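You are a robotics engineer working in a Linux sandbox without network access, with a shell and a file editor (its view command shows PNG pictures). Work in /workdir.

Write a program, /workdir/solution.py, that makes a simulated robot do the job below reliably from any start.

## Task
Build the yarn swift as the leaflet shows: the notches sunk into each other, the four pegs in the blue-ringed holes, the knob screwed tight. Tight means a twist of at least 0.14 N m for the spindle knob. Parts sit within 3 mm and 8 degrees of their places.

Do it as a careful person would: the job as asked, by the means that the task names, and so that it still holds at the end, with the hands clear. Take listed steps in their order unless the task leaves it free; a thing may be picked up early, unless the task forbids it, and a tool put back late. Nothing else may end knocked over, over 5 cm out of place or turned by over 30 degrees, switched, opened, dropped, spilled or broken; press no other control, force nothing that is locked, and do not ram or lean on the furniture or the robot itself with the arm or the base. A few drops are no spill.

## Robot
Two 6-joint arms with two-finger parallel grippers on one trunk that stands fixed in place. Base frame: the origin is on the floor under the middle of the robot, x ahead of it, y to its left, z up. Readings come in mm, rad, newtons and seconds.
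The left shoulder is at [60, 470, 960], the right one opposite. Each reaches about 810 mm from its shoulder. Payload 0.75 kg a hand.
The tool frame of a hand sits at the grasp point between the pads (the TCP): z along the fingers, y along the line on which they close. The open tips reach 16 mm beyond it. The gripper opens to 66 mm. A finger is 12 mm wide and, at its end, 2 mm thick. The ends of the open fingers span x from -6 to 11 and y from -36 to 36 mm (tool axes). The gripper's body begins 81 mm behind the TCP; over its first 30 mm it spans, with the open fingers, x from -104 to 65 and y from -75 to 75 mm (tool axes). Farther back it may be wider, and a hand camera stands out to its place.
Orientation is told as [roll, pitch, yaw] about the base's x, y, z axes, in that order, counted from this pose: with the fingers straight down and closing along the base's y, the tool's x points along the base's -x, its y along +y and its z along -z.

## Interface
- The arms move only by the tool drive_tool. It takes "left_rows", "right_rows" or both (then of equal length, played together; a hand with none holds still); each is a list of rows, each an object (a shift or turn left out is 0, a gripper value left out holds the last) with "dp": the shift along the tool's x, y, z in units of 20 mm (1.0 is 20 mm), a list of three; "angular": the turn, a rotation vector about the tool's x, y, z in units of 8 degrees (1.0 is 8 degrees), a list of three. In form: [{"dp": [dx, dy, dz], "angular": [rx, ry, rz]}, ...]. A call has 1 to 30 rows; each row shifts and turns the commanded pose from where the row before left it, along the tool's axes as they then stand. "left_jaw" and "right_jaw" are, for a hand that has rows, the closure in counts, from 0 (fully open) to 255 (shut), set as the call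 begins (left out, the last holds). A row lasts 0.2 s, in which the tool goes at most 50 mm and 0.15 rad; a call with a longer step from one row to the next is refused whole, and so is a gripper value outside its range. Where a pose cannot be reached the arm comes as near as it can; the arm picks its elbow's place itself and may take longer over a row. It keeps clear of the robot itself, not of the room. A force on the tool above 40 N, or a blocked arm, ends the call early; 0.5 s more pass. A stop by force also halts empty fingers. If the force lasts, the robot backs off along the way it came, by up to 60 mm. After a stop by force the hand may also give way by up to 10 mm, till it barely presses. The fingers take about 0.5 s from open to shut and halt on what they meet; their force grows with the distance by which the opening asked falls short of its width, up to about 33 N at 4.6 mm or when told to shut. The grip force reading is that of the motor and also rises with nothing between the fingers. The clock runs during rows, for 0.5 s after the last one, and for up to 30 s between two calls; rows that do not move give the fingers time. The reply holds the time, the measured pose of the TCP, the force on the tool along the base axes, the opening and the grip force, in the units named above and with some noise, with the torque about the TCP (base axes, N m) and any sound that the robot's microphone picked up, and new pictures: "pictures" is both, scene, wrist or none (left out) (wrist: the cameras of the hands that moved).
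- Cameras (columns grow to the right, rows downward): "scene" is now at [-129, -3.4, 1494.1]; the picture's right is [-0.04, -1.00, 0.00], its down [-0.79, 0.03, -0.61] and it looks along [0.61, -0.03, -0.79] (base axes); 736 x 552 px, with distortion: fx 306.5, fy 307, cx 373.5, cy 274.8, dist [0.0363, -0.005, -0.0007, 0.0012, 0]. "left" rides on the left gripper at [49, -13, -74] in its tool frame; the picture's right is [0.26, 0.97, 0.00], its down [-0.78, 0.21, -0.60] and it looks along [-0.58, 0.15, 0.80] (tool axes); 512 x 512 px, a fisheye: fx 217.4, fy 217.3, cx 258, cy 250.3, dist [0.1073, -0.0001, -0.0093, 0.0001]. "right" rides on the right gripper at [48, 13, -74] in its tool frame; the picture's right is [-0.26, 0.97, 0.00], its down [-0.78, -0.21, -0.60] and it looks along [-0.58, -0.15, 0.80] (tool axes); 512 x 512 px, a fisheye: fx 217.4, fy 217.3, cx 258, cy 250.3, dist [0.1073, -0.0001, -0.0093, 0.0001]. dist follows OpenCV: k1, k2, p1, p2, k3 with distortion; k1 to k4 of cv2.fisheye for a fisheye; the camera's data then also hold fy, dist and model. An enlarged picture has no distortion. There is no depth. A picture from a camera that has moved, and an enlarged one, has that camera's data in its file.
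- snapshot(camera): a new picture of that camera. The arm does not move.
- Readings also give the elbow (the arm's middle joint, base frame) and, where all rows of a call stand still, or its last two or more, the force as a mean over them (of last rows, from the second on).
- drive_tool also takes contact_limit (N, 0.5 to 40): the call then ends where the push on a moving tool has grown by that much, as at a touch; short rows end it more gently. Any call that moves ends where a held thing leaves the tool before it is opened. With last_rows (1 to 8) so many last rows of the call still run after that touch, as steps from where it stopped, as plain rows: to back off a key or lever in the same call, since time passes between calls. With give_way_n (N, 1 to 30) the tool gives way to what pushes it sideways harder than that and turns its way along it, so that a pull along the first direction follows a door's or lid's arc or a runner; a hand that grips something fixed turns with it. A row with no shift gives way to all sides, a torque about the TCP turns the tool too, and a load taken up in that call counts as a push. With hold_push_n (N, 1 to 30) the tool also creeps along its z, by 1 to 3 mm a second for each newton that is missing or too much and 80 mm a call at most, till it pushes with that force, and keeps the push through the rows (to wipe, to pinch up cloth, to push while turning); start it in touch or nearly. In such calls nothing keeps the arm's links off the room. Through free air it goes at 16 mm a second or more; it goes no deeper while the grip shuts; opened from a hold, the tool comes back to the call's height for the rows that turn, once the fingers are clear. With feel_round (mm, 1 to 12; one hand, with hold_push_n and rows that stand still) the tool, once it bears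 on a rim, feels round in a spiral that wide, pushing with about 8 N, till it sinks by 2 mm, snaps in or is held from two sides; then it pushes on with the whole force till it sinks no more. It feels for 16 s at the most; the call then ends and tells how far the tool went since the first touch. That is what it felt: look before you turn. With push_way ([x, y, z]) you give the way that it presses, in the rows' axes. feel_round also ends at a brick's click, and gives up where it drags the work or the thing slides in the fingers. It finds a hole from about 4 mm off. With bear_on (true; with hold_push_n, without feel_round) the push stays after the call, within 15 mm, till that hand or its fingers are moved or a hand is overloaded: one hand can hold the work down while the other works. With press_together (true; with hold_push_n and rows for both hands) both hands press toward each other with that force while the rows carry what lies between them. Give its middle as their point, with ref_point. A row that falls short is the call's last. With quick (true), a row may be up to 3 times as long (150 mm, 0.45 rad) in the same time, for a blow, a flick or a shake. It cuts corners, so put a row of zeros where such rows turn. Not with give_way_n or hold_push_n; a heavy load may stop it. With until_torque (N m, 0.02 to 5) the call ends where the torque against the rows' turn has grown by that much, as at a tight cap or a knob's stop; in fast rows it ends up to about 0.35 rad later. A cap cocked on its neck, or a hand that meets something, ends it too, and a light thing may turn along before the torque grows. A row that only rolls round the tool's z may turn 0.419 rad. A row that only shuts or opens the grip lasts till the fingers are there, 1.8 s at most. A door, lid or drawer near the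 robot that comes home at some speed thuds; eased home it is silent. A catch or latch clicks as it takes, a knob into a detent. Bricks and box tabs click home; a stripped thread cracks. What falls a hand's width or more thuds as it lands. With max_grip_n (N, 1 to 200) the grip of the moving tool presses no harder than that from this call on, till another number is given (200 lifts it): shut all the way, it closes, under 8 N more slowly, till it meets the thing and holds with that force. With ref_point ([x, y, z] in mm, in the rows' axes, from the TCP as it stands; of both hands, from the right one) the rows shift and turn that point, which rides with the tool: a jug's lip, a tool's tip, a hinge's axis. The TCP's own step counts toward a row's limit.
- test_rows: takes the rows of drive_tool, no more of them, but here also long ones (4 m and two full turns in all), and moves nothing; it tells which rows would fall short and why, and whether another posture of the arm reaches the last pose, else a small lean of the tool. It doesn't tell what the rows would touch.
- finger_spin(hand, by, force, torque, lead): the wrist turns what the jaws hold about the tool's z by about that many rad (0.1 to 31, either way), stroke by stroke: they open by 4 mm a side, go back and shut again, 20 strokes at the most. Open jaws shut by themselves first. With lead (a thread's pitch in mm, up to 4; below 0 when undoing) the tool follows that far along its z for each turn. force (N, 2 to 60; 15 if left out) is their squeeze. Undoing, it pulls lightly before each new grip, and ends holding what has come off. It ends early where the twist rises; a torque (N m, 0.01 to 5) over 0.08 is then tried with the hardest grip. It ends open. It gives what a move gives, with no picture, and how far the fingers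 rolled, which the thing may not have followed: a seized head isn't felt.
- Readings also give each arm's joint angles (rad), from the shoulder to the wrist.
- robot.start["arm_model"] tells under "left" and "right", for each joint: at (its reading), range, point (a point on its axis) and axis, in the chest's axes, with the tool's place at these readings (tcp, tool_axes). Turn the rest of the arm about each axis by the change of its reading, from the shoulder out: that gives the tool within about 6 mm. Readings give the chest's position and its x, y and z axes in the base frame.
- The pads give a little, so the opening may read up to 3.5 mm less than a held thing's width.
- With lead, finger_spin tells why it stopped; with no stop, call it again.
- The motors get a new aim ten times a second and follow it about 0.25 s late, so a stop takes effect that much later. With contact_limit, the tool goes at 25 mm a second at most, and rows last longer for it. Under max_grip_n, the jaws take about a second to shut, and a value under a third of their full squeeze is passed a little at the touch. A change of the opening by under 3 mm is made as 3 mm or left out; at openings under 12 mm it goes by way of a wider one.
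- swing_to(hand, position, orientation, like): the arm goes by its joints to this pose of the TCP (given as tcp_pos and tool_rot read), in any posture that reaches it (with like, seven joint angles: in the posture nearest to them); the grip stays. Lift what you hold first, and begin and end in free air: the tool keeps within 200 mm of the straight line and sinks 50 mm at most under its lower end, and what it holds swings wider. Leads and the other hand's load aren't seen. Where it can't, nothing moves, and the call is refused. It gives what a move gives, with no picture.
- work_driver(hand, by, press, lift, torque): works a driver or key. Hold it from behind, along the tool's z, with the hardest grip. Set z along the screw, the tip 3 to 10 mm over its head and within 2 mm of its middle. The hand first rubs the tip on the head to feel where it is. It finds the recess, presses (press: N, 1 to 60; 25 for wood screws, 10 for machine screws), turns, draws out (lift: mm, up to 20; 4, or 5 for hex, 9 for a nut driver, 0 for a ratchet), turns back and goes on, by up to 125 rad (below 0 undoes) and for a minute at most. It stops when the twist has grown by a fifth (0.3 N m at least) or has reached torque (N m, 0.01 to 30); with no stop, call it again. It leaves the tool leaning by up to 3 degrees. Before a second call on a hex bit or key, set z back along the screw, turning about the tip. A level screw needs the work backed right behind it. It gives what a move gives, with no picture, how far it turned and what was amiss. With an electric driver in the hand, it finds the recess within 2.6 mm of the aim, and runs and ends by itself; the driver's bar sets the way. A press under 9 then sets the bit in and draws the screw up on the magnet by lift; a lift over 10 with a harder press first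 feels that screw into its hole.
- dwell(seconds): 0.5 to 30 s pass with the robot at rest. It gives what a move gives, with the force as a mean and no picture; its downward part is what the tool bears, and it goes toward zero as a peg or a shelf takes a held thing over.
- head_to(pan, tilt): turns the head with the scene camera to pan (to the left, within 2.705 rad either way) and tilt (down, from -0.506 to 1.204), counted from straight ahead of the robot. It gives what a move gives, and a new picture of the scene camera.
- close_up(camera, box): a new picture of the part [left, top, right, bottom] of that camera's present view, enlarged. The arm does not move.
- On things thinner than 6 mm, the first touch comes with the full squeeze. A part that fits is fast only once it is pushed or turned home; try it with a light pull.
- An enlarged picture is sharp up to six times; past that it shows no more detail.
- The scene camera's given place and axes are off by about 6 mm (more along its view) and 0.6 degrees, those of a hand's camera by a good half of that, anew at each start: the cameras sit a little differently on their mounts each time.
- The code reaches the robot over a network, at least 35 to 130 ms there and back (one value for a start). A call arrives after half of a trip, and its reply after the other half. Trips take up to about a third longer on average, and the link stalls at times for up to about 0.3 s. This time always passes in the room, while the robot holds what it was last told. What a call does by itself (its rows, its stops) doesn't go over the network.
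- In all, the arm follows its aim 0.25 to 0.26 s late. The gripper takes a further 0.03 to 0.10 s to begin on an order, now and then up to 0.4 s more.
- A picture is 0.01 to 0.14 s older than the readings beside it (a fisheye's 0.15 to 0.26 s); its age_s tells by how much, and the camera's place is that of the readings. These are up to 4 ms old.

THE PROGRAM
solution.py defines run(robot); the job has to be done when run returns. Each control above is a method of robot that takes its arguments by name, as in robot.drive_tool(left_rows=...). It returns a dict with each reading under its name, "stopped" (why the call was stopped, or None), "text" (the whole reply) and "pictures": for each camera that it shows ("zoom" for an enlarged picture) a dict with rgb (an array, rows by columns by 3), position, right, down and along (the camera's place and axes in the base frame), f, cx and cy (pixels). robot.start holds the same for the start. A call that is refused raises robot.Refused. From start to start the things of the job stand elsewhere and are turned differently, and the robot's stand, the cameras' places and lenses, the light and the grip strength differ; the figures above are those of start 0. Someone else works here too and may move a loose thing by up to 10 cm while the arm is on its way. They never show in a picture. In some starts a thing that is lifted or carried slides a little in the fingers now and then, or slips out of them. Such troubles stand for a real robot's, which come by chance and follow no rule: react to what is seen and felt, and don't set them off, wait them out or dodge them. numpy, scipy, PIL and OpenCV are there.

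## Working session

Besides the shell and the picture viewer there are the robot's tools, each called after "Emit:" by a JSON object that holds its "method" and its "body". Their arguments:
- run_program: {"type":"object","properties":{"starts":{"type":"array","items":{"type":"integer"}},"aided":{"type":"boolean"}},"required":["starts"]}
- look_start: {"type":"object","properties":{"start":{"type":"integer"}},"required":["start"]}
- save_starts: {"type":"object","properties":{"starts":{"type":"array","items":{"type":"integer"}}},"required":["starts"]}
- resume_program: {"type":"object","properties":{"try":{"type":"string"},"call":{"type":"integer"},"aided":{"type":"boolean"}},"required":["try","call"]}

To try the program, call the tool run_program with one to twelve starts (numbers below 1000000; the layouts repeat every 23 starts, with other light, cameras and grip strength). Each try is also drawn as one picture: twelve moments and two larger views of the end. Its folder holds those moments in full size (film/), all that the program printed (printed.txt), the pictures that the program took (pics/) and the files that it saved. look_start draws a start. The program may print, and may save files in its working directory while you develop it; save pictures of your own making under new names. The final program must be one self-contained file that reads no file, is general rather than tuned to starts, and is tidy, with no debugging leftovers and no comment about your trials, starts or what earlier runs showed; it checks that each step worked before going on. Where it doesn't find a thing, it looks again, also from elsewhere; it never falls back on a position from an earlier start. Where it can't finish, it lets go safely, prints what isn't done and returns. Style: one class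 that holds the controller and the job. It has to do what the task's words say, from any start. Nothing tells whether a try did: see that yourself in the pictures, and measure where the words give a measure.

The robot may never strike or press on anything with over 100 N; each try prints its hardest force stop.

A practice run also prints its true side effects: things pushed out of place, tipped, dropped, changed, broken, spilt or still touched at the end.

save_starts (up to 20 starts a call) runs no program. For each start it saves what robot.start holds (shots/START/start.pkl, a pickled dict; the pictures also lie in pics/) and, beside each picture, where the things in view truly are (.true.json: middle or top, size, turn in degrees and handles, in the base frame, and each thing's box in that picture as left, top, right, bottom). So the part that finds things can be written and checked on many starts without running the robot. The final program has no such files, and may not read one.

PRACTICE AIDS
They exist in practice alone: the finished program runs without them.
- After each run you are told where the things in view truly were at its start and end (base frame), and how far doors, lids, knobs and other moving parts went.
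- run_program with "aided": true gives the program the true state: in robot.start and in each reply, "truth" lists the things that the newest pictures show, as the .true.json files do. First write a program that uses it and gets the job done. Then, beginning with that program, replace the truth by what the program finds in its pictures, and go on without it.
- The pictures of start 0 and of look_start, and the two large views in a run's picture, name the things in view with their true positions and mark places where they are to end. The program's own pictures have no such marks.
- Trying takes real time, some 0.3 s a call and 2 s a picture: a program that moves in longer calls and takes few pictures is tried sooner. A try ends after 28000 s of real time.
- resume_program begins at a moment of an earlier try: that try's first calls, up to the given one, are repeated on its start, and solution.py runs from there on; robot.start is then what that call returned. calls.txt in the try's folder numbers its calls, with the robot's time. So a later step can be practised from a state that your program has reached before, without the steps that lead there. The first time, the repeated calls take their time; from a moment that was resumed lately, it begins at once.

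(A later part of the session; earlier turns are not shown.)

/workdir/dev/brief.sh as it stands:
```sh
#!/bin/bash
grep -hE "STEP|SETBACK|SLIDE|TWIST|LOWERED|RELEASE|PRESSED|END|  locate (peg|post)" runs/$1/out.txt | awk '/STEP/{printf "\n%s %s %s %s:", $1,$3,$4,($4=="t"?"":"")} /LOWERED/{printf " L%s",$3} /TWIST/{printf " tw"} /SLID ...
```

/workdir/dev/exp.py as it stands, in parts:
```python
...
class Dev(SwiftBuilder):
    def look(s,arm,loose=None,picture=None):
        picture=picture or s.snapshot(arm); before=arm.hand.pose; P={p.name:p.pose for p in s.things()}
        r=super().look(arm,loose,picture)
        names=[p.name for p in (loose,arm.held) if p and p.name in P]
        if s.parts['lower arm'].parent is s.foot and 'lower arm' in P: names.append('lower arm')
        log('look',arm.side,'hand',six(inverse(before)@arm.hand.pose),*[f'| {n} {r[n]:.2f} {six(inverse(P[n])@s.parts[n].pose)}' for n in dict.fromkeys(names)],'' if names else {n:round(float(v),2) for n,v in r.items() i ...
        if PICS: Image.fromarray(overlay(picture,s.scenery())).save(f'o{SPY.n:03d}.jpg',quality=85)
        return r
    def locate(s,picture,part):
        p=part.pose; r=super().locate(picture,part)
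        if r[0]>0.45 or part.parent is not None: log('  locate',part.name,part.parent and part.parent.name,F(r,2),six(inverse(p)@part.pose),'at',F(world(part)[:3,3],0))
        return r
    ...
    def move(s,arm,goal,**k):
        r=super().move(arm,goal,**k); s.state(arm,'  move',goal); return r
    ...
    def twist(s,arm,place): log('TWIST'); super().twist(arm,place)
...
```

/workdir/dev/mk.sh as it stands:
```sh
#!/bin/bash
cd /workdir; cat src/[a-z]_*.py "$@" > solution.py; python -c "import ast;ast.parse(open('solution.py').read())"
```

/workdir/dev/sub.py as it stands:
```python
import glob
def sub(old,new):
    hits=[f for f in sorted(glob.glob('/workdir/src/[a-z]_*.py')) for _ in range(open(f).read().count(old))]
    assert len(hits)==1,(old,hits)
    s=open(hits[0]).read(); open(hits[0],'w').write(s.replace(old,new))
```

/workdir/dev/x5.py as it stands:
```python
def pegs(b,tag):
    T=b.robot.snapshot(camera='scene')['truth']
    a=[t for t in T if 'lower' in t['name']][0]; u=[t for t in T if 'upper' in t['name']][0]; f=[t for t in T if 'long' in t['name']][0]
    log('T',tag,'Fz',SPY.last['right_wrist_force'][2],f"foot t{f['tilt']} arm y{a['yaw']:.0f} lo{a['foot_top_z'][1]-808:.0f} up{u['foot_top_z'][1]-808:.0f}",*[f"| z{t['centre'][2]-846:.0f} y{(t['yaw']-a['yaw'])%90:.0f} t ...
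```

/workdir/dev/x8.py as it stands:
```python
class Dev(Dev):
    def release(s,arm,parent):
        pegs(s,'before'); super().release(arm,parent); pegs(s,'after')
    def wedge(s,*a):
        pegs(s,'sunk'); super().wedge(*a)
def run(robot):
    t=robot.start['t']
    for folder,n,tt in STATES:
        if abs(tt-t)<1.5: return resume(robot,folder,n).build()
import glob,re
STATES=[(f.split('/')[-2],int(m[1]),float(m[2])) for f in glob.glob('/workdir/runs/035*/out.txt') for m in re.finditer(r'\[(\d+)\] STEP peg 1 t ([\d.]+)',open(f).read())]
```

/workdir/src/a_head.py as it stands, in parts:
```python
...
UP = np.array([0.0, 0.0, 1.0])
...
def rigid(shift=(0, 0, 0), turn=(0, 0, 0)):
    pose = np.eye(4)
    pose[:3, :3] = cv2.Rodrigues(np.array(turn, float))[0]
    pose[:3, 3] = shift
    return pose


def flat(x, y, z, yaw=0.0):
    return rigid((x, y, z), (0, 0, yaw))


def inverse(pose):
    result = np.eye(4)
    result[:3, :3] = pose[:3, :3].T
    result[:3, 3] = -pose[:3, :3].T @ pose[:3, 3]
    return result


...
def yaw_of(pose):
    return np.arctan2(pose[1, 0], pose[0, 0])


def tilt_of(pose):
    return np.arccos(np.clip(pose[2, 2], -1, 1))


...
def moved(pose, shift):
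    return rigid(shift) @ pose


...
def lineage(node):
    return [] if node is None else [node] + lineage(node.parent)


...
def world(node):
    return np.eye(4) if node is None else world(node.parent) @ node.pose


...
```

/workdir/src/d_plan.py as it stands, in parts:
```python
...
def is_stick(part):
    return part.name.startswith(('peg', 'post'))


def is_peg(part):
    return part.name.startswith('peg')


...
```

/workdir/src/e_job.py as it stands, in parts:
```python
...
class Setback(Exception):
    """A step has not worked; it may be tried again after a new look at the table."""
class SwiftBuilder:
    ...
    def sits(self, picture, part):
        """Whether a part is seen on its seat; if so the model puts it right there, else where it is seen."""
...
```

View /workdir/start0/pics/000_scene.png

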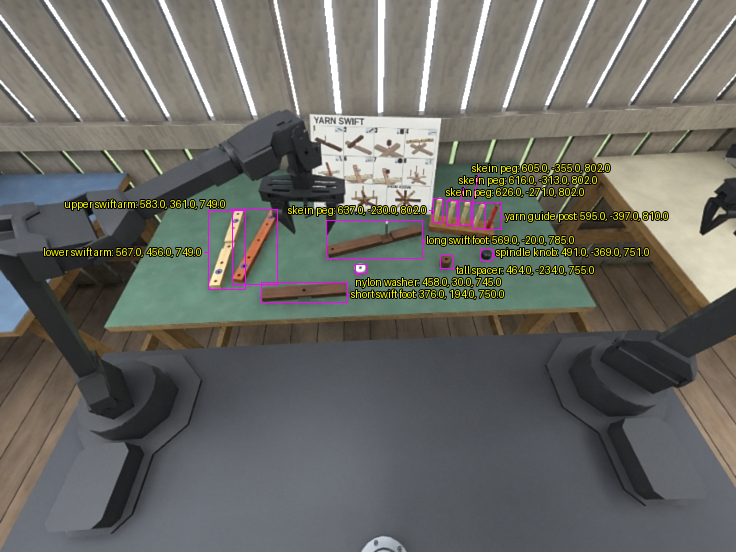

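```bash
cd /workdir; ls runs/045_start101 | head -80; cat runs/045_start101/printed.txt; ls shots/9 shots/9/pics; dev/brief.sh 045_start94; grep -n "STEP peg 1" -A75 runs/045_start94/out.txt | cut -c1-200 | head -60
```

```text
c0.pkl
c120.pkl
c152.pkl
c160.pkl
c185.pkl
c218.pkl
c244.pkl
c268.pkl
c29.pkl
c292.pkl
c316.pkl
c340.pkl
c45.pkl
c94.pkl
calls.txt
film.png
o013.jpg
o015.jpg
o017.jpg
o019.jpg
o023.jpg
o025.jpg
o027.jpg
o029.jpg
o032.jpg
o034.jpg
o038.jpg
o040.jpg
o045.jpg
o050.jpg
o052.jpg
o057.jpg
o060.jpg
o062.jpg
o068.jpg
o076.jpg
o080.jpg
o094.jpg
o099.jpg
o101.jpg
o105.jpg
o107.jpg
o109.jpg
o120.jpg
o124.jpg
o126.jpg
o131.jpg
o134.jpg
o136.jpg
o143.jpg
o152.jpg
o156.jpg
o160.jpg
o169.jpg
o171.jpg
o173.jpg
o175.jpg
o179.jpg
o181.jpg
o183.jpg
o185.jpg
o188.jpg
o190.jpg
o194.jpg
o196.jpg
o198.jpg
o205.jpg
o218.jpg
o228.jpg
o230.jpg
o232.jpg
o234.jpg
o238.jpg
o240.jpg
o242.jpg
o244.jpg
o252.jpg
o254.jpg
o256.jpg
o258.jpg
upper arm: the upper arm is not where it was
washer: the washer is not to be seen
washer: the washer is not to be seen
washer: the washer is not to be seen
washer: the washer is not to be seen
washer: the washer is not to be seen
washer: the washer is not to be seen
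Not done: washer, knob, peg 1, peg 2, peg 3, peg 4, post, final check
shots/9:
pics
start.pkl

shots/9/pics:
000_left.json
000_left.png
000_left.true.json
000_right.json
000_right.png
000_right.true.json
000_scene.json
000_scene.png
000_scene.true.json

[0] overview t :
[29] long foot :
[64] short foot : L14 R(0.3 -1.8 15.7) P1.2
[96] spacer t : L20 R(-1.5 1.0 -0.1)
[131] lower arm : !!
[141] lower arm : L8 R(-1.2 0.8 0.6)
[161] upper arm : L6 R(0.2 -1.3 13.0) P0.5
[183] washer t : L10 R(-1.1 0.7 -1.5)
[207] knob t : L5
[294] peg 1 : L10 tw R(0.8 0.0 0.7)
[318] peg 2 : L8 tw R(-0.8 0.0 -0.7)
[340] peg 3 : L10 tw R(1.6 0.0 0.6)
[367] peg 4 : L8 tw R(-1.9 0.0 0.7)
[394] post t : L7 R(1.0 -1.4 1.2)
[413] final check :
[419] END [] t 818.9 cpu 51 arms -136.5
323:[294] STEP peg 1 t 585.1
324-[294] TAKE peg 1 right cost 0.5 at [0 0 52] z [-0.41 0.00 -0.91] cpu 35
325-[296] travel [-0.4 -0.9 1.4 -0.0 -0.2 -0.2] F [5 2 -1] gap 38.4
326-[297] look right hand [0.3 -0.0 0.6 0.1 -0.1 -0.1] | block 1.00 [0.4 -1.0 0.0 -0.0 -0.0 0.1] | lower arm 0.00 [0.0 0.0 0.0 0.0 0.0 0.0] 
327-[298]   move [0.5 -0.2 -1.6 0.3 -0.1 -0.2] F [0 1 0] gap 38.4
328-[299] look right hand [0.1 0.0 0.2 -0.0 -0.0 0.0] | block 1.00 [0.2 0.2 0.0 0.0 -0.0 0.0] | lower arm 0.00 [0.0 0.0 0.0 0.0 0.0 0.0] 
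329-[300]   move [0.1 0.1 0.7 0.2 -0.1 0.1] F [1 -0 0] gap 38.4
330-[301]   gap  F [0 -1 2] gap 12.4
331-[302]   move [0.1 -0.0 0.6 0.0 0.1 -0.1] F [0 0 -2] gap 12.4
332-[303]   locate peg 1 right [0.68 85.00] [-4.2 0.8 -6.5 0.6 3.1 -0.0] at [490 -347 772]
333-[303] look right hand [0.1 0.1 0.1 -0.0 -0.0 0.0] | peg 1 0.93 [0.6 -0.2 0.1 -0.3 -0.8 -0.0] | lower arm 0.00 [0.0 0.0 0.0 0.0 0.0 0.0] 
334-[305] travel [-2.9 -1.3 -1.0 -0.3 -0.2 0.4] F [1 1 2] gap 12.4 h [2.0 -2.4 35.0]
335-[306]   locate peg 1 right [0.92 116.00] [0.0 -0.0 0.0 -0.0 0.1 -0.0] at [295 93 827]
336-[306] look right hand [0.4 -0.0 0.7 -0.0 -0.1 0.0] | long foot 1.00 [-0.1 -1.0 0.0 -0.0 -0.0 0.2] | peg 1 0.92 [-0.5 0.2 0.1 0.0 0.2 0.0] | lower arm 0.90 [0.0 -0.1 0.0 0.1 0.0 -0.3] 
337-[307]   move [0.3 -1.4 -0.3 -0.4 0.3 0.1] F [-2 -5 0] gap 12.4 h [1.8 0.3 19.7]
338-[308]   locate peg 1 right [0.88 121.00] [0.1 -0.0 0.0 -0.0 -0.0 0.0] at [296 93 812]
339-[308] look right hand [0.0 -0.0 0.0 0.0 -0.0 -0.0] | peg 1 0.88 [0.2 -0.1 -0.1 -0.1 -0.2 -0.0] | lower arm 0.93 [-0.0 -0.1 0.0 0.1 0.0 0.0] 
340-[309]   move [1.5 -0.7 -1.2 0.2 -0.1 -0.0] F [2 4 -2] gap 12.4 h [0.3 1.6 18.9]
341-[310]   move [-0.3 -0.1 -1.2 0.0 -0.2 -0.1] F [-0 -1 -2] gap 12.4 h [0.1 -0.2 18.9]
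342-[311]   move [-0.6 -0.3 -1.9 -0.2 0.1 -0.1] F [-1 -3 1] gap 12.4 h [0.6 -0.6 10.9]
343-[312]   move [0.4 0.5 1.0 -0.1 -0.1 -0.1] F [-1 1 1] gap 12.4 h [-0.5 0.4 2.9]
344-[313]   move [0.5 1.1 2.7 0.0 -0.1 -0.2] F [1 1 2] gap 12.4 h [-1.2 0.4 -3.4]
345-[313] LOWERED 10 calls
346-[314]   move [-0.9 -0.3 2.1 0.0 -0.1 0.2] F [3 5 -2] gap 12.4
347-[314] TWIST
348-[315]   move [-0.5 0.6 1.0 0.1 -0.1 0.1] F [-2 -4 0] gap 12.4
349-[315] RELEASE peg 1 [0.8 0.0 0.7 -0.1 0.1 135.2]
350-[316]   gap  F [-1 -4 0] gap 26.5
351-[317]   move [-0.4 -0.4 1.8 0.2 -0.0 -0.2] F [1 1 -2] gap 26.5
352-[318] look right hand [0.2 0.0 0.5 0.1 -0.0 -0.0] | long foot 0.97 [-0.2 -0.3 0.0 -0.0 0.0 -0.0] | lower arm 0.95 [-0.0 0.1 0.0 -0.0 -0.3 -0.2] 
353-[318]   locate peg 1 lower arm [0.99 77.00] [-0.4 -0.1 1.1 -0.6 0.0 -0.0] at [297 95 794]
354-[318] STEP peg 2 t 631.9
355-[318] TAKE peg 2 right cost 0.5 at [0 0 52] z [-0.41 0.00 -0.91] cpu 38
356-[319] travel [2.1 -0.8 1.8 0.1 -0.3 -0.1] F [-0 0 2] gap 38.4
357-[320] look right hand [0.3 0.0 0.6 0.0 -0.1 -0.0] | block 1.00 [-0.1 0.0 0.0 -0.0 -0.0 0.0] | lower arm 0.00 [0.0 0.0 0.0 0.0 0.0 0.0] 
358-[321]   move [1.4 0.9 0.8 0.1 -0.3 0.1] F [1 -0 1] gap 38.4
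359-[322]   move [0.2 0.7 0.6 -0.0 0.1 0.1] F [2 0 1] gap 38.4
360-[323] look right hand [0.1 0.0 0.2 -0.0 -0.1 0.0] | block 1.00 [0.3 0.1 0.0 0.0 -0.0 0.0] | lower arm 0.00 [0.0 0.0 0.0 0.0 0.0 0.0] 
361-[324]   move [0.3 0.4 -0.9 0.0 0.0 -0.0] F [1 -0 1] gap 38.4
362-[325]   gap  F [2 1 2] gap 12.4
363-[326]   move [0.1 1.2 0.0 0.1 0.1 -0.0] F [1 0 -3] gap 12.4
364-[327]   locate peg 2 right [0.68 93.00] [-3.4 0.7 -4.5 0.5 2.2 -0.0] at [479 -387 773]
365-[327] look right hand [0.1 0.1 0.2 -0.0 -0.0 0.0] | peg 2 0.86 [0.5 0.0 0.1 -0.1 -1.0 0.0] | lower arm 0.00 [0.0 0.0 0.0 0.0 0.0 0.0] 
366-[329] travel [-1.2 -1.3 -1.6 -0.4 -0.0 0.0] F [1 0 1] gap 12.4 h [1.9 -0.9 34.4]
367-[330]   locate peg 2 right [0.89 123.00] [0.0 0.0 0.0 0.0 -0.1 0.0] at [427 -82 827]
368-[330] look right hand [0.0 0.0 0.1 -0.1 -0.1 0.0] | long foot 1.00 [0.5 -0.1 0.0 0.0 -0.0 0.1] | peg 2 0.90 [-0.6 0.1 0.0 0.0 0.3 0.0] | lower arm 0.93 [-0.1 0.1 -0.0 0.1 0.1 -0.4] 
369-[331]   move [-0.5 -0.2 -0.3 0.1 0.0 0.4] F [1 0 2] gap 12.4 h [0.2 -0.5 19.7]
370-[332]   locate peg 2 right [0.91 127.00] [0.0 -0.1 0.0 -0.0 -0.1 0.0] at [427 -82 812]
371-[332] look right hand [0.1 0.0 0.0 -0.0 -0.0 -0.0] | peg 2 0.89 [0.2 -0.0 0.0 -0.0 -0.3 -0.0] | lower arm 0.96 [0.0 0.1 0.0 0.1 0.1 0.1] 
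372-[333]   move [0.6 -0.3 -0.9 -0.0 -0.1 -0.0] F [0 -1 1] gap 12.4 h [0.2 0.7 12.5]
373-[334]   move [0.3 -0.3 -0.4 -0.0 -0.1 -0.1] F [-0 -0 1] gap 12.4 h [0.3 0.4 6.1]
374-[335]   move [0.4 -0.4 -0.6 0.1 -0.1 -0.2] F [1 0 3] gap 12.4 h [0.2 0.5 -3.6]
375-[335] LOWERED 8 calls
376-[336]   move [0.4 -0.6 0.0 0.0 -0.3 -0.3] F [1 1 -2] gap 12.4
377-[336] TWIST
378-[337]   move [0.3 -0.5 -0.4 -0.2 -0.1 -0.7] F [-3 -2 1] gap 12.4
379-[337] RELEASE peg 2 [-0.8 0.0 -0.7 0.3 0.0 134.4]
380-[338]   gap  F [-2 -2 -0] gap 26.5
381-[339]   move [0.3 -1.0 -0.8 -0.4 -0.0 -0.3] F [0 1 -2] gap 26.5
382-[340] look right hand [-0.1 0.0 -0.1 -0.1 -0.0 0.0] | long foot 1.00 [0.2 0.2 -0.0 0.0 0.0 -0.3] | lower arm 0.85 [0.0 0.0 0.0 -0.1 0.0 0.4] 
```

```bash
cd /workdir; cp -r src dev/src_2120; cat > /tmp/e.py <<'E'
import sys; sys.path.insert(0,'/workdir/dev')
from sub import sub
sub('''        sunk, cross = moved(seat, -0.3 * UP), self.parts['lower arm']
        self.move(arm, world(parent) @ sunk @ inverse(arm.held.pose), step=4, free=False)
        self.twist(arm, world(parent) @ sunk)
''','''        sunk, cross = rigid(turn=(0, 3 / seat[0, 3], 0)) @ seat, self.parts['lower arm']
        self.twist(arm, world(parent) @ sunk)
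''')
sub('''    def sits(self, picture, part):
        """Whether a part is seen on its seat; if so the model puts it right there, else where it is seen."""''','''    def sits(self, picture, part, slack):
        """Whether a part is seen on its seat; if so the model puts it right there, else where it is seen."""''')
sub("off[2, 3] < 2.8 and tilt_of(off)","off[2, 3] < slack and tilt_of(off)")
sub('''        if not self.sits(picture, part):
            raise Setback(f'the {part.name} does not sit''','''        if not self.sits(picture, part, 1.5 if is_peg(part) else 2.8):
            raise Setback(f'the {part.name} does not sit''')
sub("or not self.sits(picture, part):\n                self.done","or not self.sits(picture, part, 6):\n                self.done")
sub('''        if self.look(arm, lineage(part)[-1], picture).get(part.name, 0) < 0.45:
            if part.parent''','''        if self.look(arm, lineage(part)[-1], picture).get(part.name, 0) < 0.45:
            if is_stick(part) and self.locate(picture, part)[0] > 0.6:
                return
            if part.parent''')
sub('''        before = cross.pose
        cross.pose = flat(0, 0, before[2, 3], yaw_of(cross.pose if self.locate(picture, cross)[0] > 0.5 else before))
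''','''        before = cross.pose
        found = self.locate(picture, cross)[0] > 0.5
        cross.pose = flat(0, 0, before[2, 3], yaw_of(cross.pose)) if found else before
''')
E
python /tmp/e.py && dev/mk.sh dev/exp.py dev/x5.py dev/x8.py; grep -h -B4 "slipped" runs/0{35,45}*/out.txt | cut -c1-170
```

```text
[154]   move [-1.7 0.1 -2.2 0.1 0.6 0.3] F [1 1 -3] gap 29.5
[155] look left hand [-0.0 0.0 0.1 -0.0 -0.0 -0.0] | lower arm 1.00 [0.1 0.1 0.0 0.3 -0.4 0.1] 
[157]   ! drive_tool ['stopped in row 14 (left hand): the held thing left the tool; the commanded pose is now the'] M [-0.06, -0.07, 0.02] [-0.07, 0.02, -0.02]
[158] LOWERED 3 calls
[158] SETBACK Setback('the lower arm has slipped out of the fingers')
--
[132]   move [-0.6 0.1 -1.2 -0.1 0.1 -0.0] F [2 -2 -4] gap 29.8
[133] look left hand [0.0 -0.2 -0.0 0.0 0.0 0.0] | lower arm 0.94 [0.0 -0.2 -0.1 -1.0 0.2 -0.1] 
[134]   ! drive_tool ['stopped in row 12 (left hand): the held thing left the tool; the commanded pose is now the'] M [-0.03, -0.08, -0.02] [0.07, 0.03, -0.04]
[135] LOWERED 2 calls
[135] SETBACK Setback('the lower arm has slipped out of the fingers')
--
[58]   move [-0.5 0.7 -2.4 0.2 0.3 -0.1] F [1 -1 -4] gap 35.6
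[59] look left hand [0.0 0.1 0.0 0.0 -0.0 -0.0] | short foot 0.98 [0.5 -0.1 0.8 0.0 -0.1 0.1] 
[60]   ! drive_tool ['stopped in row 5 (left hand): the held thing left the tool; the commanded pose is now the '] M [0.03, 0.07, 0.04] [-0.04, -0.06, -0.04]
[61] LOWERED 2 calls
[61] SETBACK Setback('the short foot has slipped out of the fingers')
--
[164] look left hand [0.0 0.0 -0.1 0.0 -0.0 0.0] | upper arm 0.95 [0.0 -0.1 -0.0 -0.0 -0.0 -0.0] | lower arm 0.00 [0.0 0.0 0.0 0.0 0.0 0.0] 
[165]   move [-0.3 -0.1 -0.5 0.1 0.2 0.0] F [-6 1 2] gap 54.6
[166]   gap  F [4 -1 6] gap 29.7
[167]   ! drive_tool ['stopped in row 5 (left hand): the held thing left the tool; the commanded pose is now the '] M [-0.08, -0.02, 0.0] [-0.01, -0.07, -0.01]
[168] SETBACK Setback('the upper arm has slipped out of the fingers')
--
[35]   gap  F [-0 -1 4] gap 35.3
[36]   move [-0.5 -0.9 -2.9 -0.4 0.1 0.0] F [-0 -1 -4] gap 35.3
[37] look right hand [-0.1 -0.1 -0.0 0.0 -0.0 -0.0] | long foot 0.96 [0.5 -0.0 0.3 -0.1 -0.0 0.1] 
[38]   ! drive_tool ['stopped in row 5 (right hand): the held thing left the tool; the commanded pose is now the'] M [-0.04, 0.02, 0.02] [0.04, -0.01, 0.03]
[39] SETBACK Setback('the long foot has slipped out of the fingers')
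```

Emit:
{"method": "resume_program", "body": {"try": "035_start24", "call": 268, "aided": true}}

```text
start 24: the program ran to its end; ended at 742 s after 132 calls; force stops 0; side effects: none; picture: runs/046_start24/film.png
truly, at the start (base frame, mm): long swift foot middle [437.0, -93.0, 785.0], turned -14.0 degrees; short swift foot middle [452.0, 125.0, 750.0], turned -19.0 degrees; tall spacer middle [605.0, -222.0, 755.0], turned -146.0 degrees; lower swift arm middle [490.0, 446.0, 749.0], turned 125.0 degrees; upper swift arm middle [506.0, 270.0, 749.0], turned 1.0 degrees; nylon washer middle [367.0, -406.0, 745.0], turned 141.0 degrees; skein peg middle [601.0, -315.0, 802.0], turned -96.0 degrees; skein peg middle [597.0, -358.0, 802.0], turned -96.0 degrees; skein peg middle [593.0, -401.0, 802.0], turned -96.0 degrees; skein peg middle [588.0, -444.0, 802.0], turned -96.0 degrees; yarn guide post middle [584.0, -486.0, 810.0], turned -96.0 degrees; spindle knob middle [451.0, -378.0, 751.0], turned 118.0 degrees; peg block middle [593.0, -401.0, 752.0], turned -96.0 degrees
truly, at the end (base frame, mm): long swift foot middle [365.0, -64.0, 785.0], turned -85.0 degrees; short swift foot middle [361.0, -25.0, 750.0], turned 5.0 degrees; tall spacer middle [361.0, -24.0, 775.0], turned -153.0 degrees; lower swift arm middle [361.0, -24.0, 799.0], turned -38.0 degrees; upper swift arm middle [361.0, -25.0, 799.0], turned 53.0 degrees; nylon washer middle [361.0, -24.0, 813.0], turned 61.0 degrees; skein peg middle [447.0, -92.0, 847.0], turned -40.0 degrees; skein peg middle [273.0, 43.0, 847.0], turned -37.0 degrees; skein peg middle [427.0, 62.0, 847.0], turned 52.0 degrees; skein peg middle [295.0, -112.0, 847.0], turned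 -39.0 degrees; yarn guide post middle [377.0, -205.0, 806.0], turned 95.0 degrees; spindle knob middle [361.0, -24.0, 830.0], turned -57.0 degrees
The swift is built.
```

```bash
cd /workdir; grep -E "\] T |locate peg . (lower|upper)|locate post long" runs/046_start24/out.txt | cut -c1-170
```

```text
[291] T sunk Fz 4.0 foot t0 arm y-39 lo8 up1 | z-4 y45 t2
[293] T before Fz -0.8 foot t0 arm y-38 lo6 up3 | z-2 y88 t1
[295] T after Fz -0.7 foot t0 arm y-38 lo0 up0 | z1 y88 t2
[297]   locate peg 1 lower arm [0.99 74.00] [-0.1 0.1 -0.6 -0.2 0.1 -0.0] at [458 -89 792]
[315] T sunk Fz 3.8 foot t0 arm y-39 lo8 up1 | z6 y88 t4 | z-4 y46 t2
[317] T before Fz -0.2 foot t0 arm y-39 lo4 up1 | z3 y88 t3 | z-1 y1 t3
[319] T after Fz 0.5 foot t0 arm y-39 lo0 up0 | z1 y88 t2 | z1 y1 t2
[321]   locate peg 2 lower arm [0.98 82.00] [-0.2 0.1 0.4 0.3 0.8 0.0] at [285 45 793]
[340] T sunk Fz 0.4 foot t0 arm y-39 lo0 up7 | z1 y88 t2 | z1 y1 t2 | z-3 y45 t0
[342] T before Fz 0.2 foot t0 arm y-39 lo0 up8 | z1 y88 t1 | z1 y1 t2 | z-3 y0 t1
[344] T after Fz 0.7 foot t0 arm y-39 lo0 up0 | z1 y88 t2 | z1 y1 t2 | z1 y0 t1
[346]   locate peg 3 upper arm [0.96 92.00] [-0.1 0.1 0.0 -0.0 0.1 -0.0] at [438 64 792]
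[364] T sunk Fz 4.4 foot t0 arm y-39 lo0 up8 | z1 y88 t2 | z1 y1 t2 | z7 y0 t4 | z-4 y46 t1
[366] T before Fz -1.0 foot t0 arm y-38 lo0 up7 | z1 y88 t2 | z1 y1 t2 | z5 y0 t3 | z-3 y89 t2
[368] T after Fz -1.9 foot t0 arm y-38 lo0 up0 | z1 y88 t2 | z1 y1 t2 | z1 y0 t1 | z1 y89 t1
[370]   locate peg 4 upper arm [0.92 78.00] [-0.1 0.2 -0.1 0.1 0.1 -0.0] at [306 -111 792]
[390] T before Fz 1.8 foot t0 arm y-38 lo0 up0 | z1 y88 t2 | z1 y1 t2 | z1 y0 t1 | z1 y89 t1
[392] T after Fz -0.2 foot t0 arm y-38 lo0 up0 | z1 y88 t2 | z1 y1 t2 | z1 y0 t1 | z1 y89 t1
[394]   locate post long foot [1.00 69.00] [0.1 -0.2 0.1 0.1 -1.2 -0.0] at [389 -203 744]
[400]   locate post long foot [1.00 33.00] [0.1 0.1 -2.7 -0.4 0.2 0.0] at [388 -202 741]
[400]   locate peg 1 lower arm [1.00 54.00] [-0.2 0.1 0.6 -1.3 0.6 0.0] at [456 -88 793]
[400]   locate peg 2 lower arm [1.00 30.00] [-0.0 0.1 1.1 0.9 2.0 0.0] at [281 45 794]
[400]   locate peg 3 upper arm [1.00 52.00] [0.3 -0.2 1.7 -0.3 1.2 -0.0] at [433 68 794]
[400]   locate peg 4 upper arm [1.00 30.00] [-0.2 0.1 0.7 -0.7 0.6 -0.0] at [304 -110 793]
```

```bash
cd /workdir; dev/mk.sh dev/exp.py
```

```text
(no output)
```

Emit:
{"method": "run_program", "body": {"starts": [115,123,125,126,127,128,129,130]}}

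```text
start 115: the program ran to its end; ended at 1006 s after 529 calls; force stops 0; side effects: none; picture: runs/047_start115/film.png
truly, at the start (base frame, mm): long swift foot middle [569.0, -20.0, 785.0], turned 106.0 degrees; short swift foot middle [376.0, 194.0, 750.0], turned 92.0 degrees; tall spacer middle [464.0, -234.0, 755.0], turned -120.0 degrees; lower swift arm middle [567.0, 456.0, 749.0], turned 180.0 degrees; upper swift arm middle [583.0, 361.0, 749.0], turned -13.0 degrees; nylon washer middle [458.0, 30.0, 745.0], turned 166.0 degrees; skein peg middle [637.0, -230.0, 802.0], turned -104.0 degrees; skein peg middle [626.0, -271.0, 802.0], turned -104.0 degrees; skein peg middle [616.0, -313.0, 802.0], turned -104.0 degrees; skein peg middle [605.0, -355.0, 802.0], turned -104.0 degrees; yarn guide post middle [595.0, -397.0, 810.0], turned -104.0 degrees; spindle knob middle [491.0, -369.0, 751.0], turned -67.0 degrees
truly, at the end (base frame, mm): long swift foot middle [412.0, -39.0, 785.0], turned -25.0 degrees; short swift foot middle [376.0, -21.0, 750.0], turned -117.0 degrees; tall spacer middle [376.0, -21.0, 775.0], turned 167.0 degrees; lower swift arm middle [376.0, -22.0, 799.0], turned 22.0 degrees; upper swift arm middle [376.0, -22.0, 799.0], turned -68.0 degrees; nylon washer middle [376.0, -22.0, 813.0], turned 151.0 degrees; skein peg middle [276.0, -61.0, 847.0], turned 115.0 degrees; skein peg middle [478.0, 19.0, 847.0], turned -53.0 degrees; skein peg middle [336.0, 80.0, 847.0], turned 7.0 degrees; skein peg middle [416.0, -125.0, 847.0], turned 110.0 degrees; yarn guide post middle [541.0, -99.0, 806.0], turned -25.0 degrees; spindle knob middle [376.0, -21.0, 830.0], turned 99.0 degrees
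peg 2: the peg 2 does not sit in its place
peg 2: the peg 2 does not sit in its place
The swift is built.

start 123: the program ran to its end; ended at 264 s after 126 calls; force stops 0; side effects: none; picture: runs/047_start123/film.png
truly, at the start (base frame, mm): long swift foot middle [504.0, 73.0, 785.0], turned 26.0 degrees; short swift foot middle [543.0, 242.0, 750.0], turned 22.0 degrees; tall spacer middle [591.0, -383.0, 755.0], turned 108.0 degrees; lower swift arm middle [514.0, 497.0, 749.0], turned 173.0 degrees; upper swift arm middle [440.0, 392.0, 749.0], turned -13.0 degrees; nylon washer middle [450.0, -110.0, 745.0], turned 139.0 degrees; skein peg middle [469.0, -172.0, 802.0], turned -80.0 degrees; skein peg middle [477.0, -214.0, 802.0], turned -80.0 degrees; skein peg middle [485.0, -257.0, 802.0], turned -80.0 degrees; skein peg middle [493.0, -299.0, 802.0], turned -80.0 degrees; yarn guide post middle [500.0, -341.0, 810.0], turned -80.0 degrees; spindle knob middle [542.0, -100.0, 751.0], turned 134.0 degrees; peg block middle [485.0, -257.0, 752.0], turned -80.0 degrees
truly, at the end (base frame, mm): long swift foot middle [341.0, 223.0, 785.0], turned -150.0 degrees; short swift foot middle [545.0, 243.0, 750.0], turned 21.0 degrees; tall spacer middle [591.0, -383.0, 755.0], turned 108.0 degrees; lower swift arm middle [514.0, 497.0, 749.0], turned 173.0 degrees; upper swift arm middle [440.0, 392.0, 749.0], turned -13.0 degrees; nylon washer middle [376.0, -262.0, 745.0], turned 139.0 degrees; skein peg middle [469.0, -172.0, 802.0], turned -80.0 degrees; skein peg middle [477.0, -214.0, 802.0], turned -80.0 degrees; skein peg middle [485.0, -257.0, 802.0], turned -80.0 degrees; skein peg middle [493.0, -299.0, 802.0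], turned -80.0 degrees; yarn guide post middle [500.0, -341.0, 810.0], turned -80.0 degrees; spindle knob middle [597.0, -286.0, 751.0], turned -137.0 degrees
long foot: there is no free way for the left hand
long foot: there is no free way for the left hand
long foot: there is no free way for the left hand
long foot: there is no free way for the left hand
long foot: there is no free way for the left hand
long foot: there is no free way for the left hand
Not done: long foot, short foot, spacer, lower arm, upper arm, washer, knob, peg 1, peg 2, peg 3, peg 4, post, final check

start 125: the program ran to its end; ended at 824 s after 419 calls; force stops 0; side effects: none; picture: runs/047_start125/film.png
truly, at the start (base frame, mm): long swift foot middle [497.0, -104.0, 785.0], turned -92.0 degrees; short swift foot middle [378.0, -71.0, 750.0], turned -83.0 degrees; tall spacer middle [574.0, -135.0, 755.0], turned -155.0 degrees; lower swift arm middle [417.0, 396.0, 749.0], turned 24.0 degrees; upper swift arm middle [448.0, 208.0, 749.0], turned -2.0 degrees; nylon washer middle [525.0, -410.0, 745.0], turned -145.0 degrees; skein peg middle [601.0, -286.0, 802.0], turned -90.0 degrees; skein peg middle [601.0, -329.0, 802.0], turned -90.0 degrees; skein peg middle [601.0, -372.0, 802.0], turned -90.0 degrees; skein peg middle [600.0, -415.0, 802.0], turned -90.0 degrees; yarn guide post middle [600.0, -458.0, 810.0], turned -90.0 degrees; spindle knob middle [324.0, -295.0, 751.0], turned -129.0 degrees
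truly, at the end (base frame, mm): long swift foot middle [396.0, -84.0, 785.0], turned -63.0 degrees; short swift foot middle [378.0, -49.0, 750.0], turned 28.0 degrees; lower swift arm middle [377.0, -49.0, 799.0], turned 163.0 degrees; upper swift arm middle [377.0, -49.0, 799.0], turned 74.0 degrees; nylon washer middle [378.0, -49.0, 813.0], turned -110.0 degrees; skein peg middle [273.0, -18.0, 847.0], turned 74.0 degrees; skein peg middle [482.0, -80.0, 847.0], turned -15.0 degrees; skein peg middle [407.0, 57.0, 847.0], turned 72.0 degrees; skein peg middle [346.0, -155.0, 847.0], turned -18.0 degrees; yarn guide post middle [461.0, -211.0, 806.0], turned -63.0 degrees; spindle knob middle [378.0, -49.0, 830.0], turned -19.0 degrees
The swift is built.

start 126: the program ran to its end; ended at 816 s after 412 calls; force stops 0; side effects: none; picture: runs/047_start126/film.png
truly, at the start (base frame, mm): long swift foot middle [429.0, -93.0, 785.0], turned 180.0 degrees; short swift foot middle [483.0, 113.0, 750.0], turned 21.0 degrees; tall spacer middle [384.0, -203.0, 755.0], turned -95.0 degrees; lower swift arm middle [534.0, 469.0, 749.0], turned -25.0 degrees; upper swift arm middle [484.0, 306.0, 749.0], turned -170.0 degrees; nylon washer middle [282.0, 11.0, 745.0], turned -170.0 degrees; skein peg middle [577.0, -174.0, 802.0], turned -121.0 degrees; skein peg middle [555.0, -211.0, 802.0], turned -121.0 degrees; skein peg middle [533.0, -248.0, 802.0], turned -121.0 degrees; skein peg middle [510.0, -284.0, 802.0], turned -121.0 degrees; yarn guide post middle [488.0, -321.0, 810.0], turned -121.0 degrees; spindle knob middle [374.0, -431.0, 751.0], turned 52.0 degrees; peg block middle [533.0, -248.0, 752.0], turned -121.0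 degrees
truly, at the end (base frame, mm): long swift foot middle [420.0, -32.0, 785.0], turned -15.0 degrees; short swift foot middle [381.0, -22.0, 750.0], turned -105.0 degrees; tall spacer middle [381.0, -21.0, 775.0], turned 100.0 degrees; lower swift arm middle [381.0, -21.0, 799.0], turned -149.0 degrees; upper swift arm middle [381.0, -21.0, 799.0], turned 122.0 degrees; nylon washer middle [381.0, -22.0, 813.0], turned -122.0 degrees; skein peg middle [474.0, 36.0, 847.0], turned -54.0 degrees; skein peg middle [287.0, -78.0, 847.0], turned -72.0 degrees; skein peg middle [438.0, -116.0, 847.0], turned -61.0 degrees; skein peg middle [323.0, 71.0, 847.0], turned 32.0 degrees; yarn guide post middle [557.0, -70.0, 806.0], turned -23.0 degrees; spindle knob middle [381.0, -22.0, 830.0], turned 147.0 degrees
spacer: the spacer is not where it was
The swift is built.

start 127: the program ran to its end; ended at 792 s after 406 calls; force stops 0; side effects: none; picture: runs/047_start127/film.png
truly, at the start (base frame, mm): long swift foot middle [529.0, -95.0, 785.0], turned 148.0 degrees; short swift foot middle [395.0, 106.0, 750.0], turned 153.0 degrees; tall spacer middle [336.0, -11.0, 755.0], turned -30.0 degrees; lower swift arm middle [471.0, 373.0, 749.0], turned -180.0 degrees; upper swift arm middle [439.0, 319.0, 749.0], turned 2.0 degrees; nylon washer middle [343.0, -221.0, 745.0], turned 112.0 degrees; skein peg middle [636.0, -284.0, 802.0], turned -126.0 degrees; skein peg middle [611.0, -319.0, 802.0], turned -126.0 degrees; skein peg middle [586.0, -354.0, 802.0], turned -126.0 degrees; skein peg middle [561.0, -389.0, 802.0], turned -126.0 degrees; yarn guide post middle [536.0, -424.0, 810.0], turned -126.0 degrees; spindle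 knob middle [318.0, -485.0, 751.0], turned 23.0 degrees
truly, at the end (base frame, mm): long swift foot middle [365.0, -77.0, 785.0], turned -80.0 degrees; short swift foot middle [358.0, -38.0, 750.0], turned 10.0 degrees; lower swift arm middle [358.0, -38.0, 799.0], turned -32.0 degrees; upper swift arm middle [358.0, -38.0, 799.0], turned 57.0 degrees; nylon washer middle [358.0, -38.0, 813.0], turned 35.0 degrees; skein peg middle [298.0, -130.0, 847.0], turned -35.0 degrees; skein peg middle [418.0, 54.0, 847.0], turned -35.0 degrees; skein peg middle [265.0, 19.0, 847.0], turned -31.0 degrees; skein peg middle [451.0, -97.0, 847.0], turned 56.0 degrees; yarn guide post middle [389.0, -217.0, 806.0], turned -80.0 degrees; spindle knob middle [358.0, -38.0, 830.0], turned 131.0 degrees
The swift is built.

start 128: the program ran to its end; ended at 843 s after 454 calls; force stops 0; side effects: none; picture: runs/047_start128/film.png
truly, at the start (base frame, mm): long swift foot middle [505.0, -80.0, 785.0], turned 59.0 degrees; short swift foot middle [401.0, 133.0, 750.0], turned 165.0 degrees; tall spacer middle [311.0, -195.0, 755.0], turned 73.0 degrees; lower swift arm middle [449.0, 360.0, 749.0], turned -14.0 degrees; upper swift arm middle [506.0, 213.0, 749.0], turned 1.0 degrees; nylon washer middle [536.0, -278.0, 745.0], turned -101.0 degrees; skein peg middle [574.0, -374.0, 802.0], turned -125.0 degrees; skein peg middle [549.0, -409.0, 802.0], turned -125.0 degrees; skein peg middle [524.0, -445.0, 802.0], turned -125.0 degrees; skein peg middle [499.0, -480.0, 802.0], turned -125.0 degrees; yarn guide post middle [474.0, -515.0, 810.0], turned -125.0 degrees; spindle knob middle [299.0, -311.0, 751.0], turned 61.0 degrees; peg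 block middle [524.0, -445.0, 752.0], turned -125.0 degrees
truly, at the end (base frame, mm): long swift foot middle [372.0, -63.0, 785.0], turned -83.0 degrees; short swift foot middle [367.0, -23.0, 750.0], turned 8.0 degrees; lower swift arm middle [368.0, -23.0, 799.0], turned 144.0 degrees; upper swift arm middle [368.0, -24.0, 799.0], turned -126.0 degrees; nylon washer middle [367.0, -23.0, 813.0], turned -43.0 degrees; skein peg middle [456.0, -88.0, 847.0], turned -39.0 degrees; skein peg middle [279.0, 41.0, 847.0], turned 53.0 degrees; skein peg middle [301.0, -111.0, 847.0], turned 141.0 degrees; skein peg middle [431.0, 64.0, 847.0], turned 53.0 degrees; yarn guide post middle [391.0, -204.0, 806.0], turned -86.0 degrees; spindle knob middle [367.0, -23.0, 830.0], turned 175.0 degrees; peg block middle [521.0, -446.0, 752.0], turned -125.0 degrees
post: the eye of the post is turned
The swift is built.

start 129: the program ran to its end; ended at 850 s after 439 calls; force stops 0; side effects: none; picture: runs/047_start129/film.png
truly, at the start (base frame, mm): long swift foot middle [432.0, 10.0, 785.0], turned -162.0 degrees; short swift foot middle [416.0, 179.0, 750.0], turned -157.0 degrees; tall spacer middle [411.0, -329.0, 755.0], turned 155.0 degrees; lower swift arm middle [422.0, 477.0, 749.0], turned -154.0 degrees; upper swift arm middle [526.0, 325.0, 749.0], turned 3.0 degrees; nylon washer middle [587.0, -91.0, 745.0], turned -81.0 degrees; skein peg middle [522.0, -284.0, 802.0], turned -64.0 degrees; skein peg middle [542.0, -323.0, 802.0], turned -64.0 degrees; skein peg middle [561.0, -361.0, 802.0], turned -64.0 degrees; skein peg middle [580.0, -400.0, 802.0], turned -64.0 degrees; yarn guide post middle [599.0, -438.0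, 810.0], turned -64.0 degrees; spindle knob middle [481.0, -105.0, 751.0], turned -54.0 degrees; peg block middle [561.0, -361.0, 752.0], turned -64.0 degrees
truly, at the end (base frame, mm): long swift foot middle [381.0, -56.0, 785.0], turned -82.0 degrees; short swift foot middle [375.0, -16.0, 750.0], turned -172.0 degrees; tall spacer middle [375.0, -15.0, 775.0], turned 72.0 degrees; lower swift arm middle [376.0, -16.0, 799.0], turned -38.0 degrees; upper swift arm middle [376.0, -16.0, 799.0], turned 52.0 degrees; nylon washer middle [376.0, -16.0, 813.0], turned -42.0 degrees; skein peg middle [463.0, -83.0, 847.0], turned 141.0 degrees; skein peg middle [289.0, 52.0, 847.0], turned 52.0 degrees; skein peg middle [443.0, 71.0, 847.0], turned 54.0 degrees; skein peg middle [308.0, -103.0, 847.0], turned -23.0 degrees; yarn guide post middle [402.0, -196.0, 806.0], turned 98.0 degrees; spindle knob middle [376.0, -16.0, 830.0], turned -43.0 degrees
lower arm: the lower arm has slipped out of the fingers
The swift is built.

start 130: the program ran to its end; ended at 866 s after 436 calls; force stops 0; side effects: none; picture: runs/047_start130/film.png
truly, at the start (base frame, mm): long swift foot middle [404.0, -32.0, 785.0], turned 76.0 degrees; short swift foot middle [414.0, 182.0, 750.0], turned 5.0 degrees; tall spacer middle [337.0, -238.0, 755.0], turned 152.0 degrees; lower swift arm middle [457.0, 352.0, 749.0], turned -176.0 degrees; upper swift arm middle [459.0, 276.0, 749.0], turned 5.0 degrees; nylon washer middle [533.0, -164.0, 745.0], turned 4.0 degrees; skein peg middle [541.0, -224.0, 802.0], turned -87.0 degrees; skein peg middle [543.0, -267.0, 802.0], turned -87.0 degrees; skein peg middle [544.0, -310.0, 802.0], turned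 -87.0 degrees; skein peg middle [546.0, -353.0, 802.0], turned -87.0 degrees; yarn guide post middle [548.0, -396.0, 810.0], turned -87.0 degrees; spindle knob middle [449.0, -472.0, 751.0], turned -9.0 degrees; peg block middle [544.0, -310.0, 752.0], turned -87.0 degrees
truly, at the end (base frame, mm): long swift foot middle [381.0, -43.0, 785.0], turned -83.0 degrees; short swift foot middle [375.0, -4.0, 750.0], turned -173.0 degrees; lower swift arm middle [376.0, -3.0, 799.0], turned -37.0 degrees; upper swift arm middle [376.0, -3.0, 799.0], turned 52.0 degrees; nylon washer middle [376.0, -3.0, 813.0], turned 12.0 degrees; skein peg middle [289.0, 63.0, 847.0], turned 53.0 degrees; skein peg middle [463.0, -70.0, 847.0], turned 51.0 degrees; skein peg middle [445.0, 83.0, 847.0], turned 50.0 degrees; skein peg middle [309.0, -89.0, 847.0], turned -35.0 degrees; yarn guide post middle [398.0, -183.0, 806.0], turned 100.0 degrees; spindle knob middle [376.0, -3.0, 830.0], turned 50.0 degrees
post: the eye of the post is turned
The swift is built.
```

```bash
cd /workdir; grep -vE "  move|look (left|right)" runs/047_start123/out.txt | cut -c1-200 | sed -n 14,80p; ls runs/047_start123 | tr '\n' ' '
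```

```text
[10]   locate short foot None [0.61 82.00] [-11.2 2.5 -0.0 -0.0 0.0 0.6] at [510 86 740]
[10]   locate short foot None [0.67 87.00] [2.5 0.4 0.0 0.0 -0.0 0.7] at [447 54 740]
[10]   locate short foot None [0.58 62.00] [-37.3 2.6 -0.0 -0.0 0.0 0.6] at [550 107 740]
[10]   locate spacer None [0.73 15.00] [-15.3 -3.0 -0.0 -0.0 -0.0 0.0] at [570 -378 740]
[10]   locate spacer None [0.48 25.00] [-0.0 -0.2 -0.8 -0.6 0.0 0.0] at [561 131 757]
[10]   locate spacer None [0.47 19.00] [-0.0 6.1 4.5 0.2 -0.0 -0.0] at [563 128 757]
[10]   locate spacer None [0.56 32.00] [0.0 -6.6 -2.6 0.1 0.0 0.0] at [590 145 757]
[10]   locate washer None [0.88 33.00] [-0.7 1.3 -0.0 0.0 0.0 0.0] at [428 -110 740]
[10]   locate knob None [0.81 26.00] [-2.9 -0.9 0.0 -0.0 0.0 0.0] at [518 -100 740]
[10]   locate knob None [0.90 20.00] [0.0 0.2 -4.9 -0.1 -0.0 -0.0] at [502 -99 755]
[10]   locate knob None [0.65 26.00] [-0.0 2.4 -4.5 0.2 0.0 -0.0] at [503 -104 755]
[10]   locate knob None [0.52 25.00] [-0.0 5.7 -1.8 -0.0 0.0 -0.0] at [506 -106 755]
[10]   locate knob None [0.56 27.00] [0.0 5.2 1.4 -0.3 -0.0 -0.0] at [512 -107 755]
[10]   locate knob None [0.61 28.00] [-0.0 4.9 2.5 0.0 -0.0 0.0] at [516 -108 755]
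[10]   locate knob None [0.72 25.00] [0.0 3.4 4.9 0.4 0.0 -0.0] at [519 -104 755]
[10]   locate knob None [0.86 22.00] [0.0 -0.8 5.6 0.1 0.0 -0.0] at [521 -98 755]
[10]   locate knob None [0.62 29.00] [-0.0 -3.4 4.9 0.5 -0.0 0.0] at [519 -94 755]
[10]   locate knob None [0.46 26.00] [-0.0 -3.7 2.2 0.1 -0.0 -0.0] at [518 -91 755]
[10]   locate knob None [0.63 27.00] [-0.0 -5.1 -1.5 -0.1 0.0 -0.0] at [507 -92 755]
[10]   locate knob None [0.74 19.00] [0.0 -2.6 -4.2 0.3 -0.0 0.0] at [504 -94 755]
[10] SURVEY missing set() cpu 23
[12] travel [-0.2 0.7 -0.3 -0.2 0.1 0.1] F [-4 2 -1] gap 66.0
[14] travel [-0.1 0.3 1.1 -0.1 0.2 0.0] F [-3 2 0] gap 66.0
[16] travel [0.8 0.9 1.7 0.1 -0.2 0.0] F [5 -3 -1] gap 66.0
[18] travel [0.3 -0.2 0.4 -0.1 -0.0 0.0] F [4 1 -1] gap 66.0
[20] travel [-0.2 -0.3 -1.7 -0.0 0.2 0.2] F [3 3 0] gap 66.0
[22] travel [0.7 0.5 -1.7 0.0 0.2 -0.3] F [-1 -0 0] gap 66.0
[24] travel [-0.9 2.0 0.9 -0.0 -0.0 0.1] F [-2 -3 -0] gap 66.0
[26] travel [-0.2 -0.7 1.6 -0.4 -0.1 0.2] F [4 2 0] gap 66.0
[28] travel [0.6 0.3 -0.4 0.1 -0.3 0.2] F [4 0 -1] gap 66.0
[29] STEP long foot t 94.6
[29] SITE [356.0 10.0 740.0 -0.0 -0.0 -90.0] from [523.5 240.4 740.0 -0.0 0.0 21.7] 1.2
[29] SPOT short foot 4.5 [358.0 242.0 740.0 -0.0 -0.0 -150.0] 2.1
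[29] TAKE short foot left cost 4.5 at [-0 0 12] z [0.21 -0.00 -0.98] cpu 29
[30] travel [0.1 0.1 -0.7 -0.1 0.2 -0.2] F [2 -3 -0] gap 66.0
[32] travel [-1.4 -1.2 2.8 -0.3 -0.3 -0.2] F [-3 4 0] gap 60.0
[40]   gap  F [1 -0 0] gap 35.4
[44] travel [0.2 0.3 -2.5 0.2 -0.1 -0.1] F [0 0 -0] gap 35.4
[45] SLIDE short foot [0.9 0.1 1.1 -0.3 -3.6 -0.5]
[48]   gap  F [-3 1 2] gap 48.3
[50] SPOT washer 2.3 [358.0 -264.0 740.0 0.0 0.0 0.0] 0.8
[50] TAKE washer right cost 2.3 at [-0 0 10] z [0.30 -0.30 -0.91] cpu 32
[52] travel [1.7 -0.1 1.2 -0.2 -0.3 -0.1] F [2 2 0] gap 48.3
[54] travel [-1.2 1.8 2.3 0.5 0.3 0.1] F [1 1 1] gap 56.1
[59]   gap  F [-3 -2 2] gap 30.6
[62] travel [-0.1 -1.0 -2.4 -0.0 0.2 0.3] F [1 1 0] gap 30.6
[66]   gap  F [1 -1 1] gap 43.8
[68] SPOT knob 2.2 [578.0 -286.0 740.0 0.0 0.0 90.0] 0.5
[68] TAKE knob right cost 2.2 at [0 0 13] z [0.20 0.05 -0.98] cpu 33
[70] travel [0.4 -0.7 3.4 -0.1 -0.2 0.2] F [2 0 2] gap 53.7
[75]   gap  F [-3 -2 0] gap 30.3
[78] travel [1.0 -1.3 0.1 -0.2 0.1 0.0] F [1 -0 1] gap 30.3
[82]   gap  F [-2 -1 1] gap 42.3
[84] TAKE long foot left cost 0.8 at [9 -0 12] z [0.21 0.00 -0.98] cpu 35
[85] travel [0.5 1.0 -0.8 -0.0 -0.1 0.1] F [2 -3 0] gap 42.3
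[87] travel [0.1 -1.0 1.5 -0.0 0.2 -0.0] F [1 -0 1] gap 60.3
[94]   gap  F [-1 1 0] gap 35.4
[96] SETBACK Setback('there is no free way for the left hand')
[96] RECOVER
[101] SURVEY missing set() cpu 36
[101] STEP long foot t 236.4
[101] SETBACK Setback('there is no free way for the left hand')
[101] RECOVER
[105] SURVEY missing set() cpu 37
[105] STEP long foot t 238.4
[105] SETBACK Setback('there is no free way for the left hand')
[105] RECOVER
c0.pkl c101.pkl c105.pkl c109.pkl c113.pkl c117.pkl c29.pkl c96.pkl calls.txt film film.png o013.jpg o015.jpg o017.jpg o019.jpg o023.jpg o025.jpg o027.jpg o029.jpg o033.jpg o038.jpg o042.jpg o045.jpg o050.jpg o055.jpg o057.jpg o061.jpg o063.jpg o068.jpg o071.jpg o073.jpg o077.jpg o079.jpg o084.jpg o088.jpg o090.jpg o096.jpg o119.jpg o124.jpg out.txt pics printed.txt s010.jpg s101.jpg s105.jpg s109.jpg s113.jpg s117.jpg solution.py 
```

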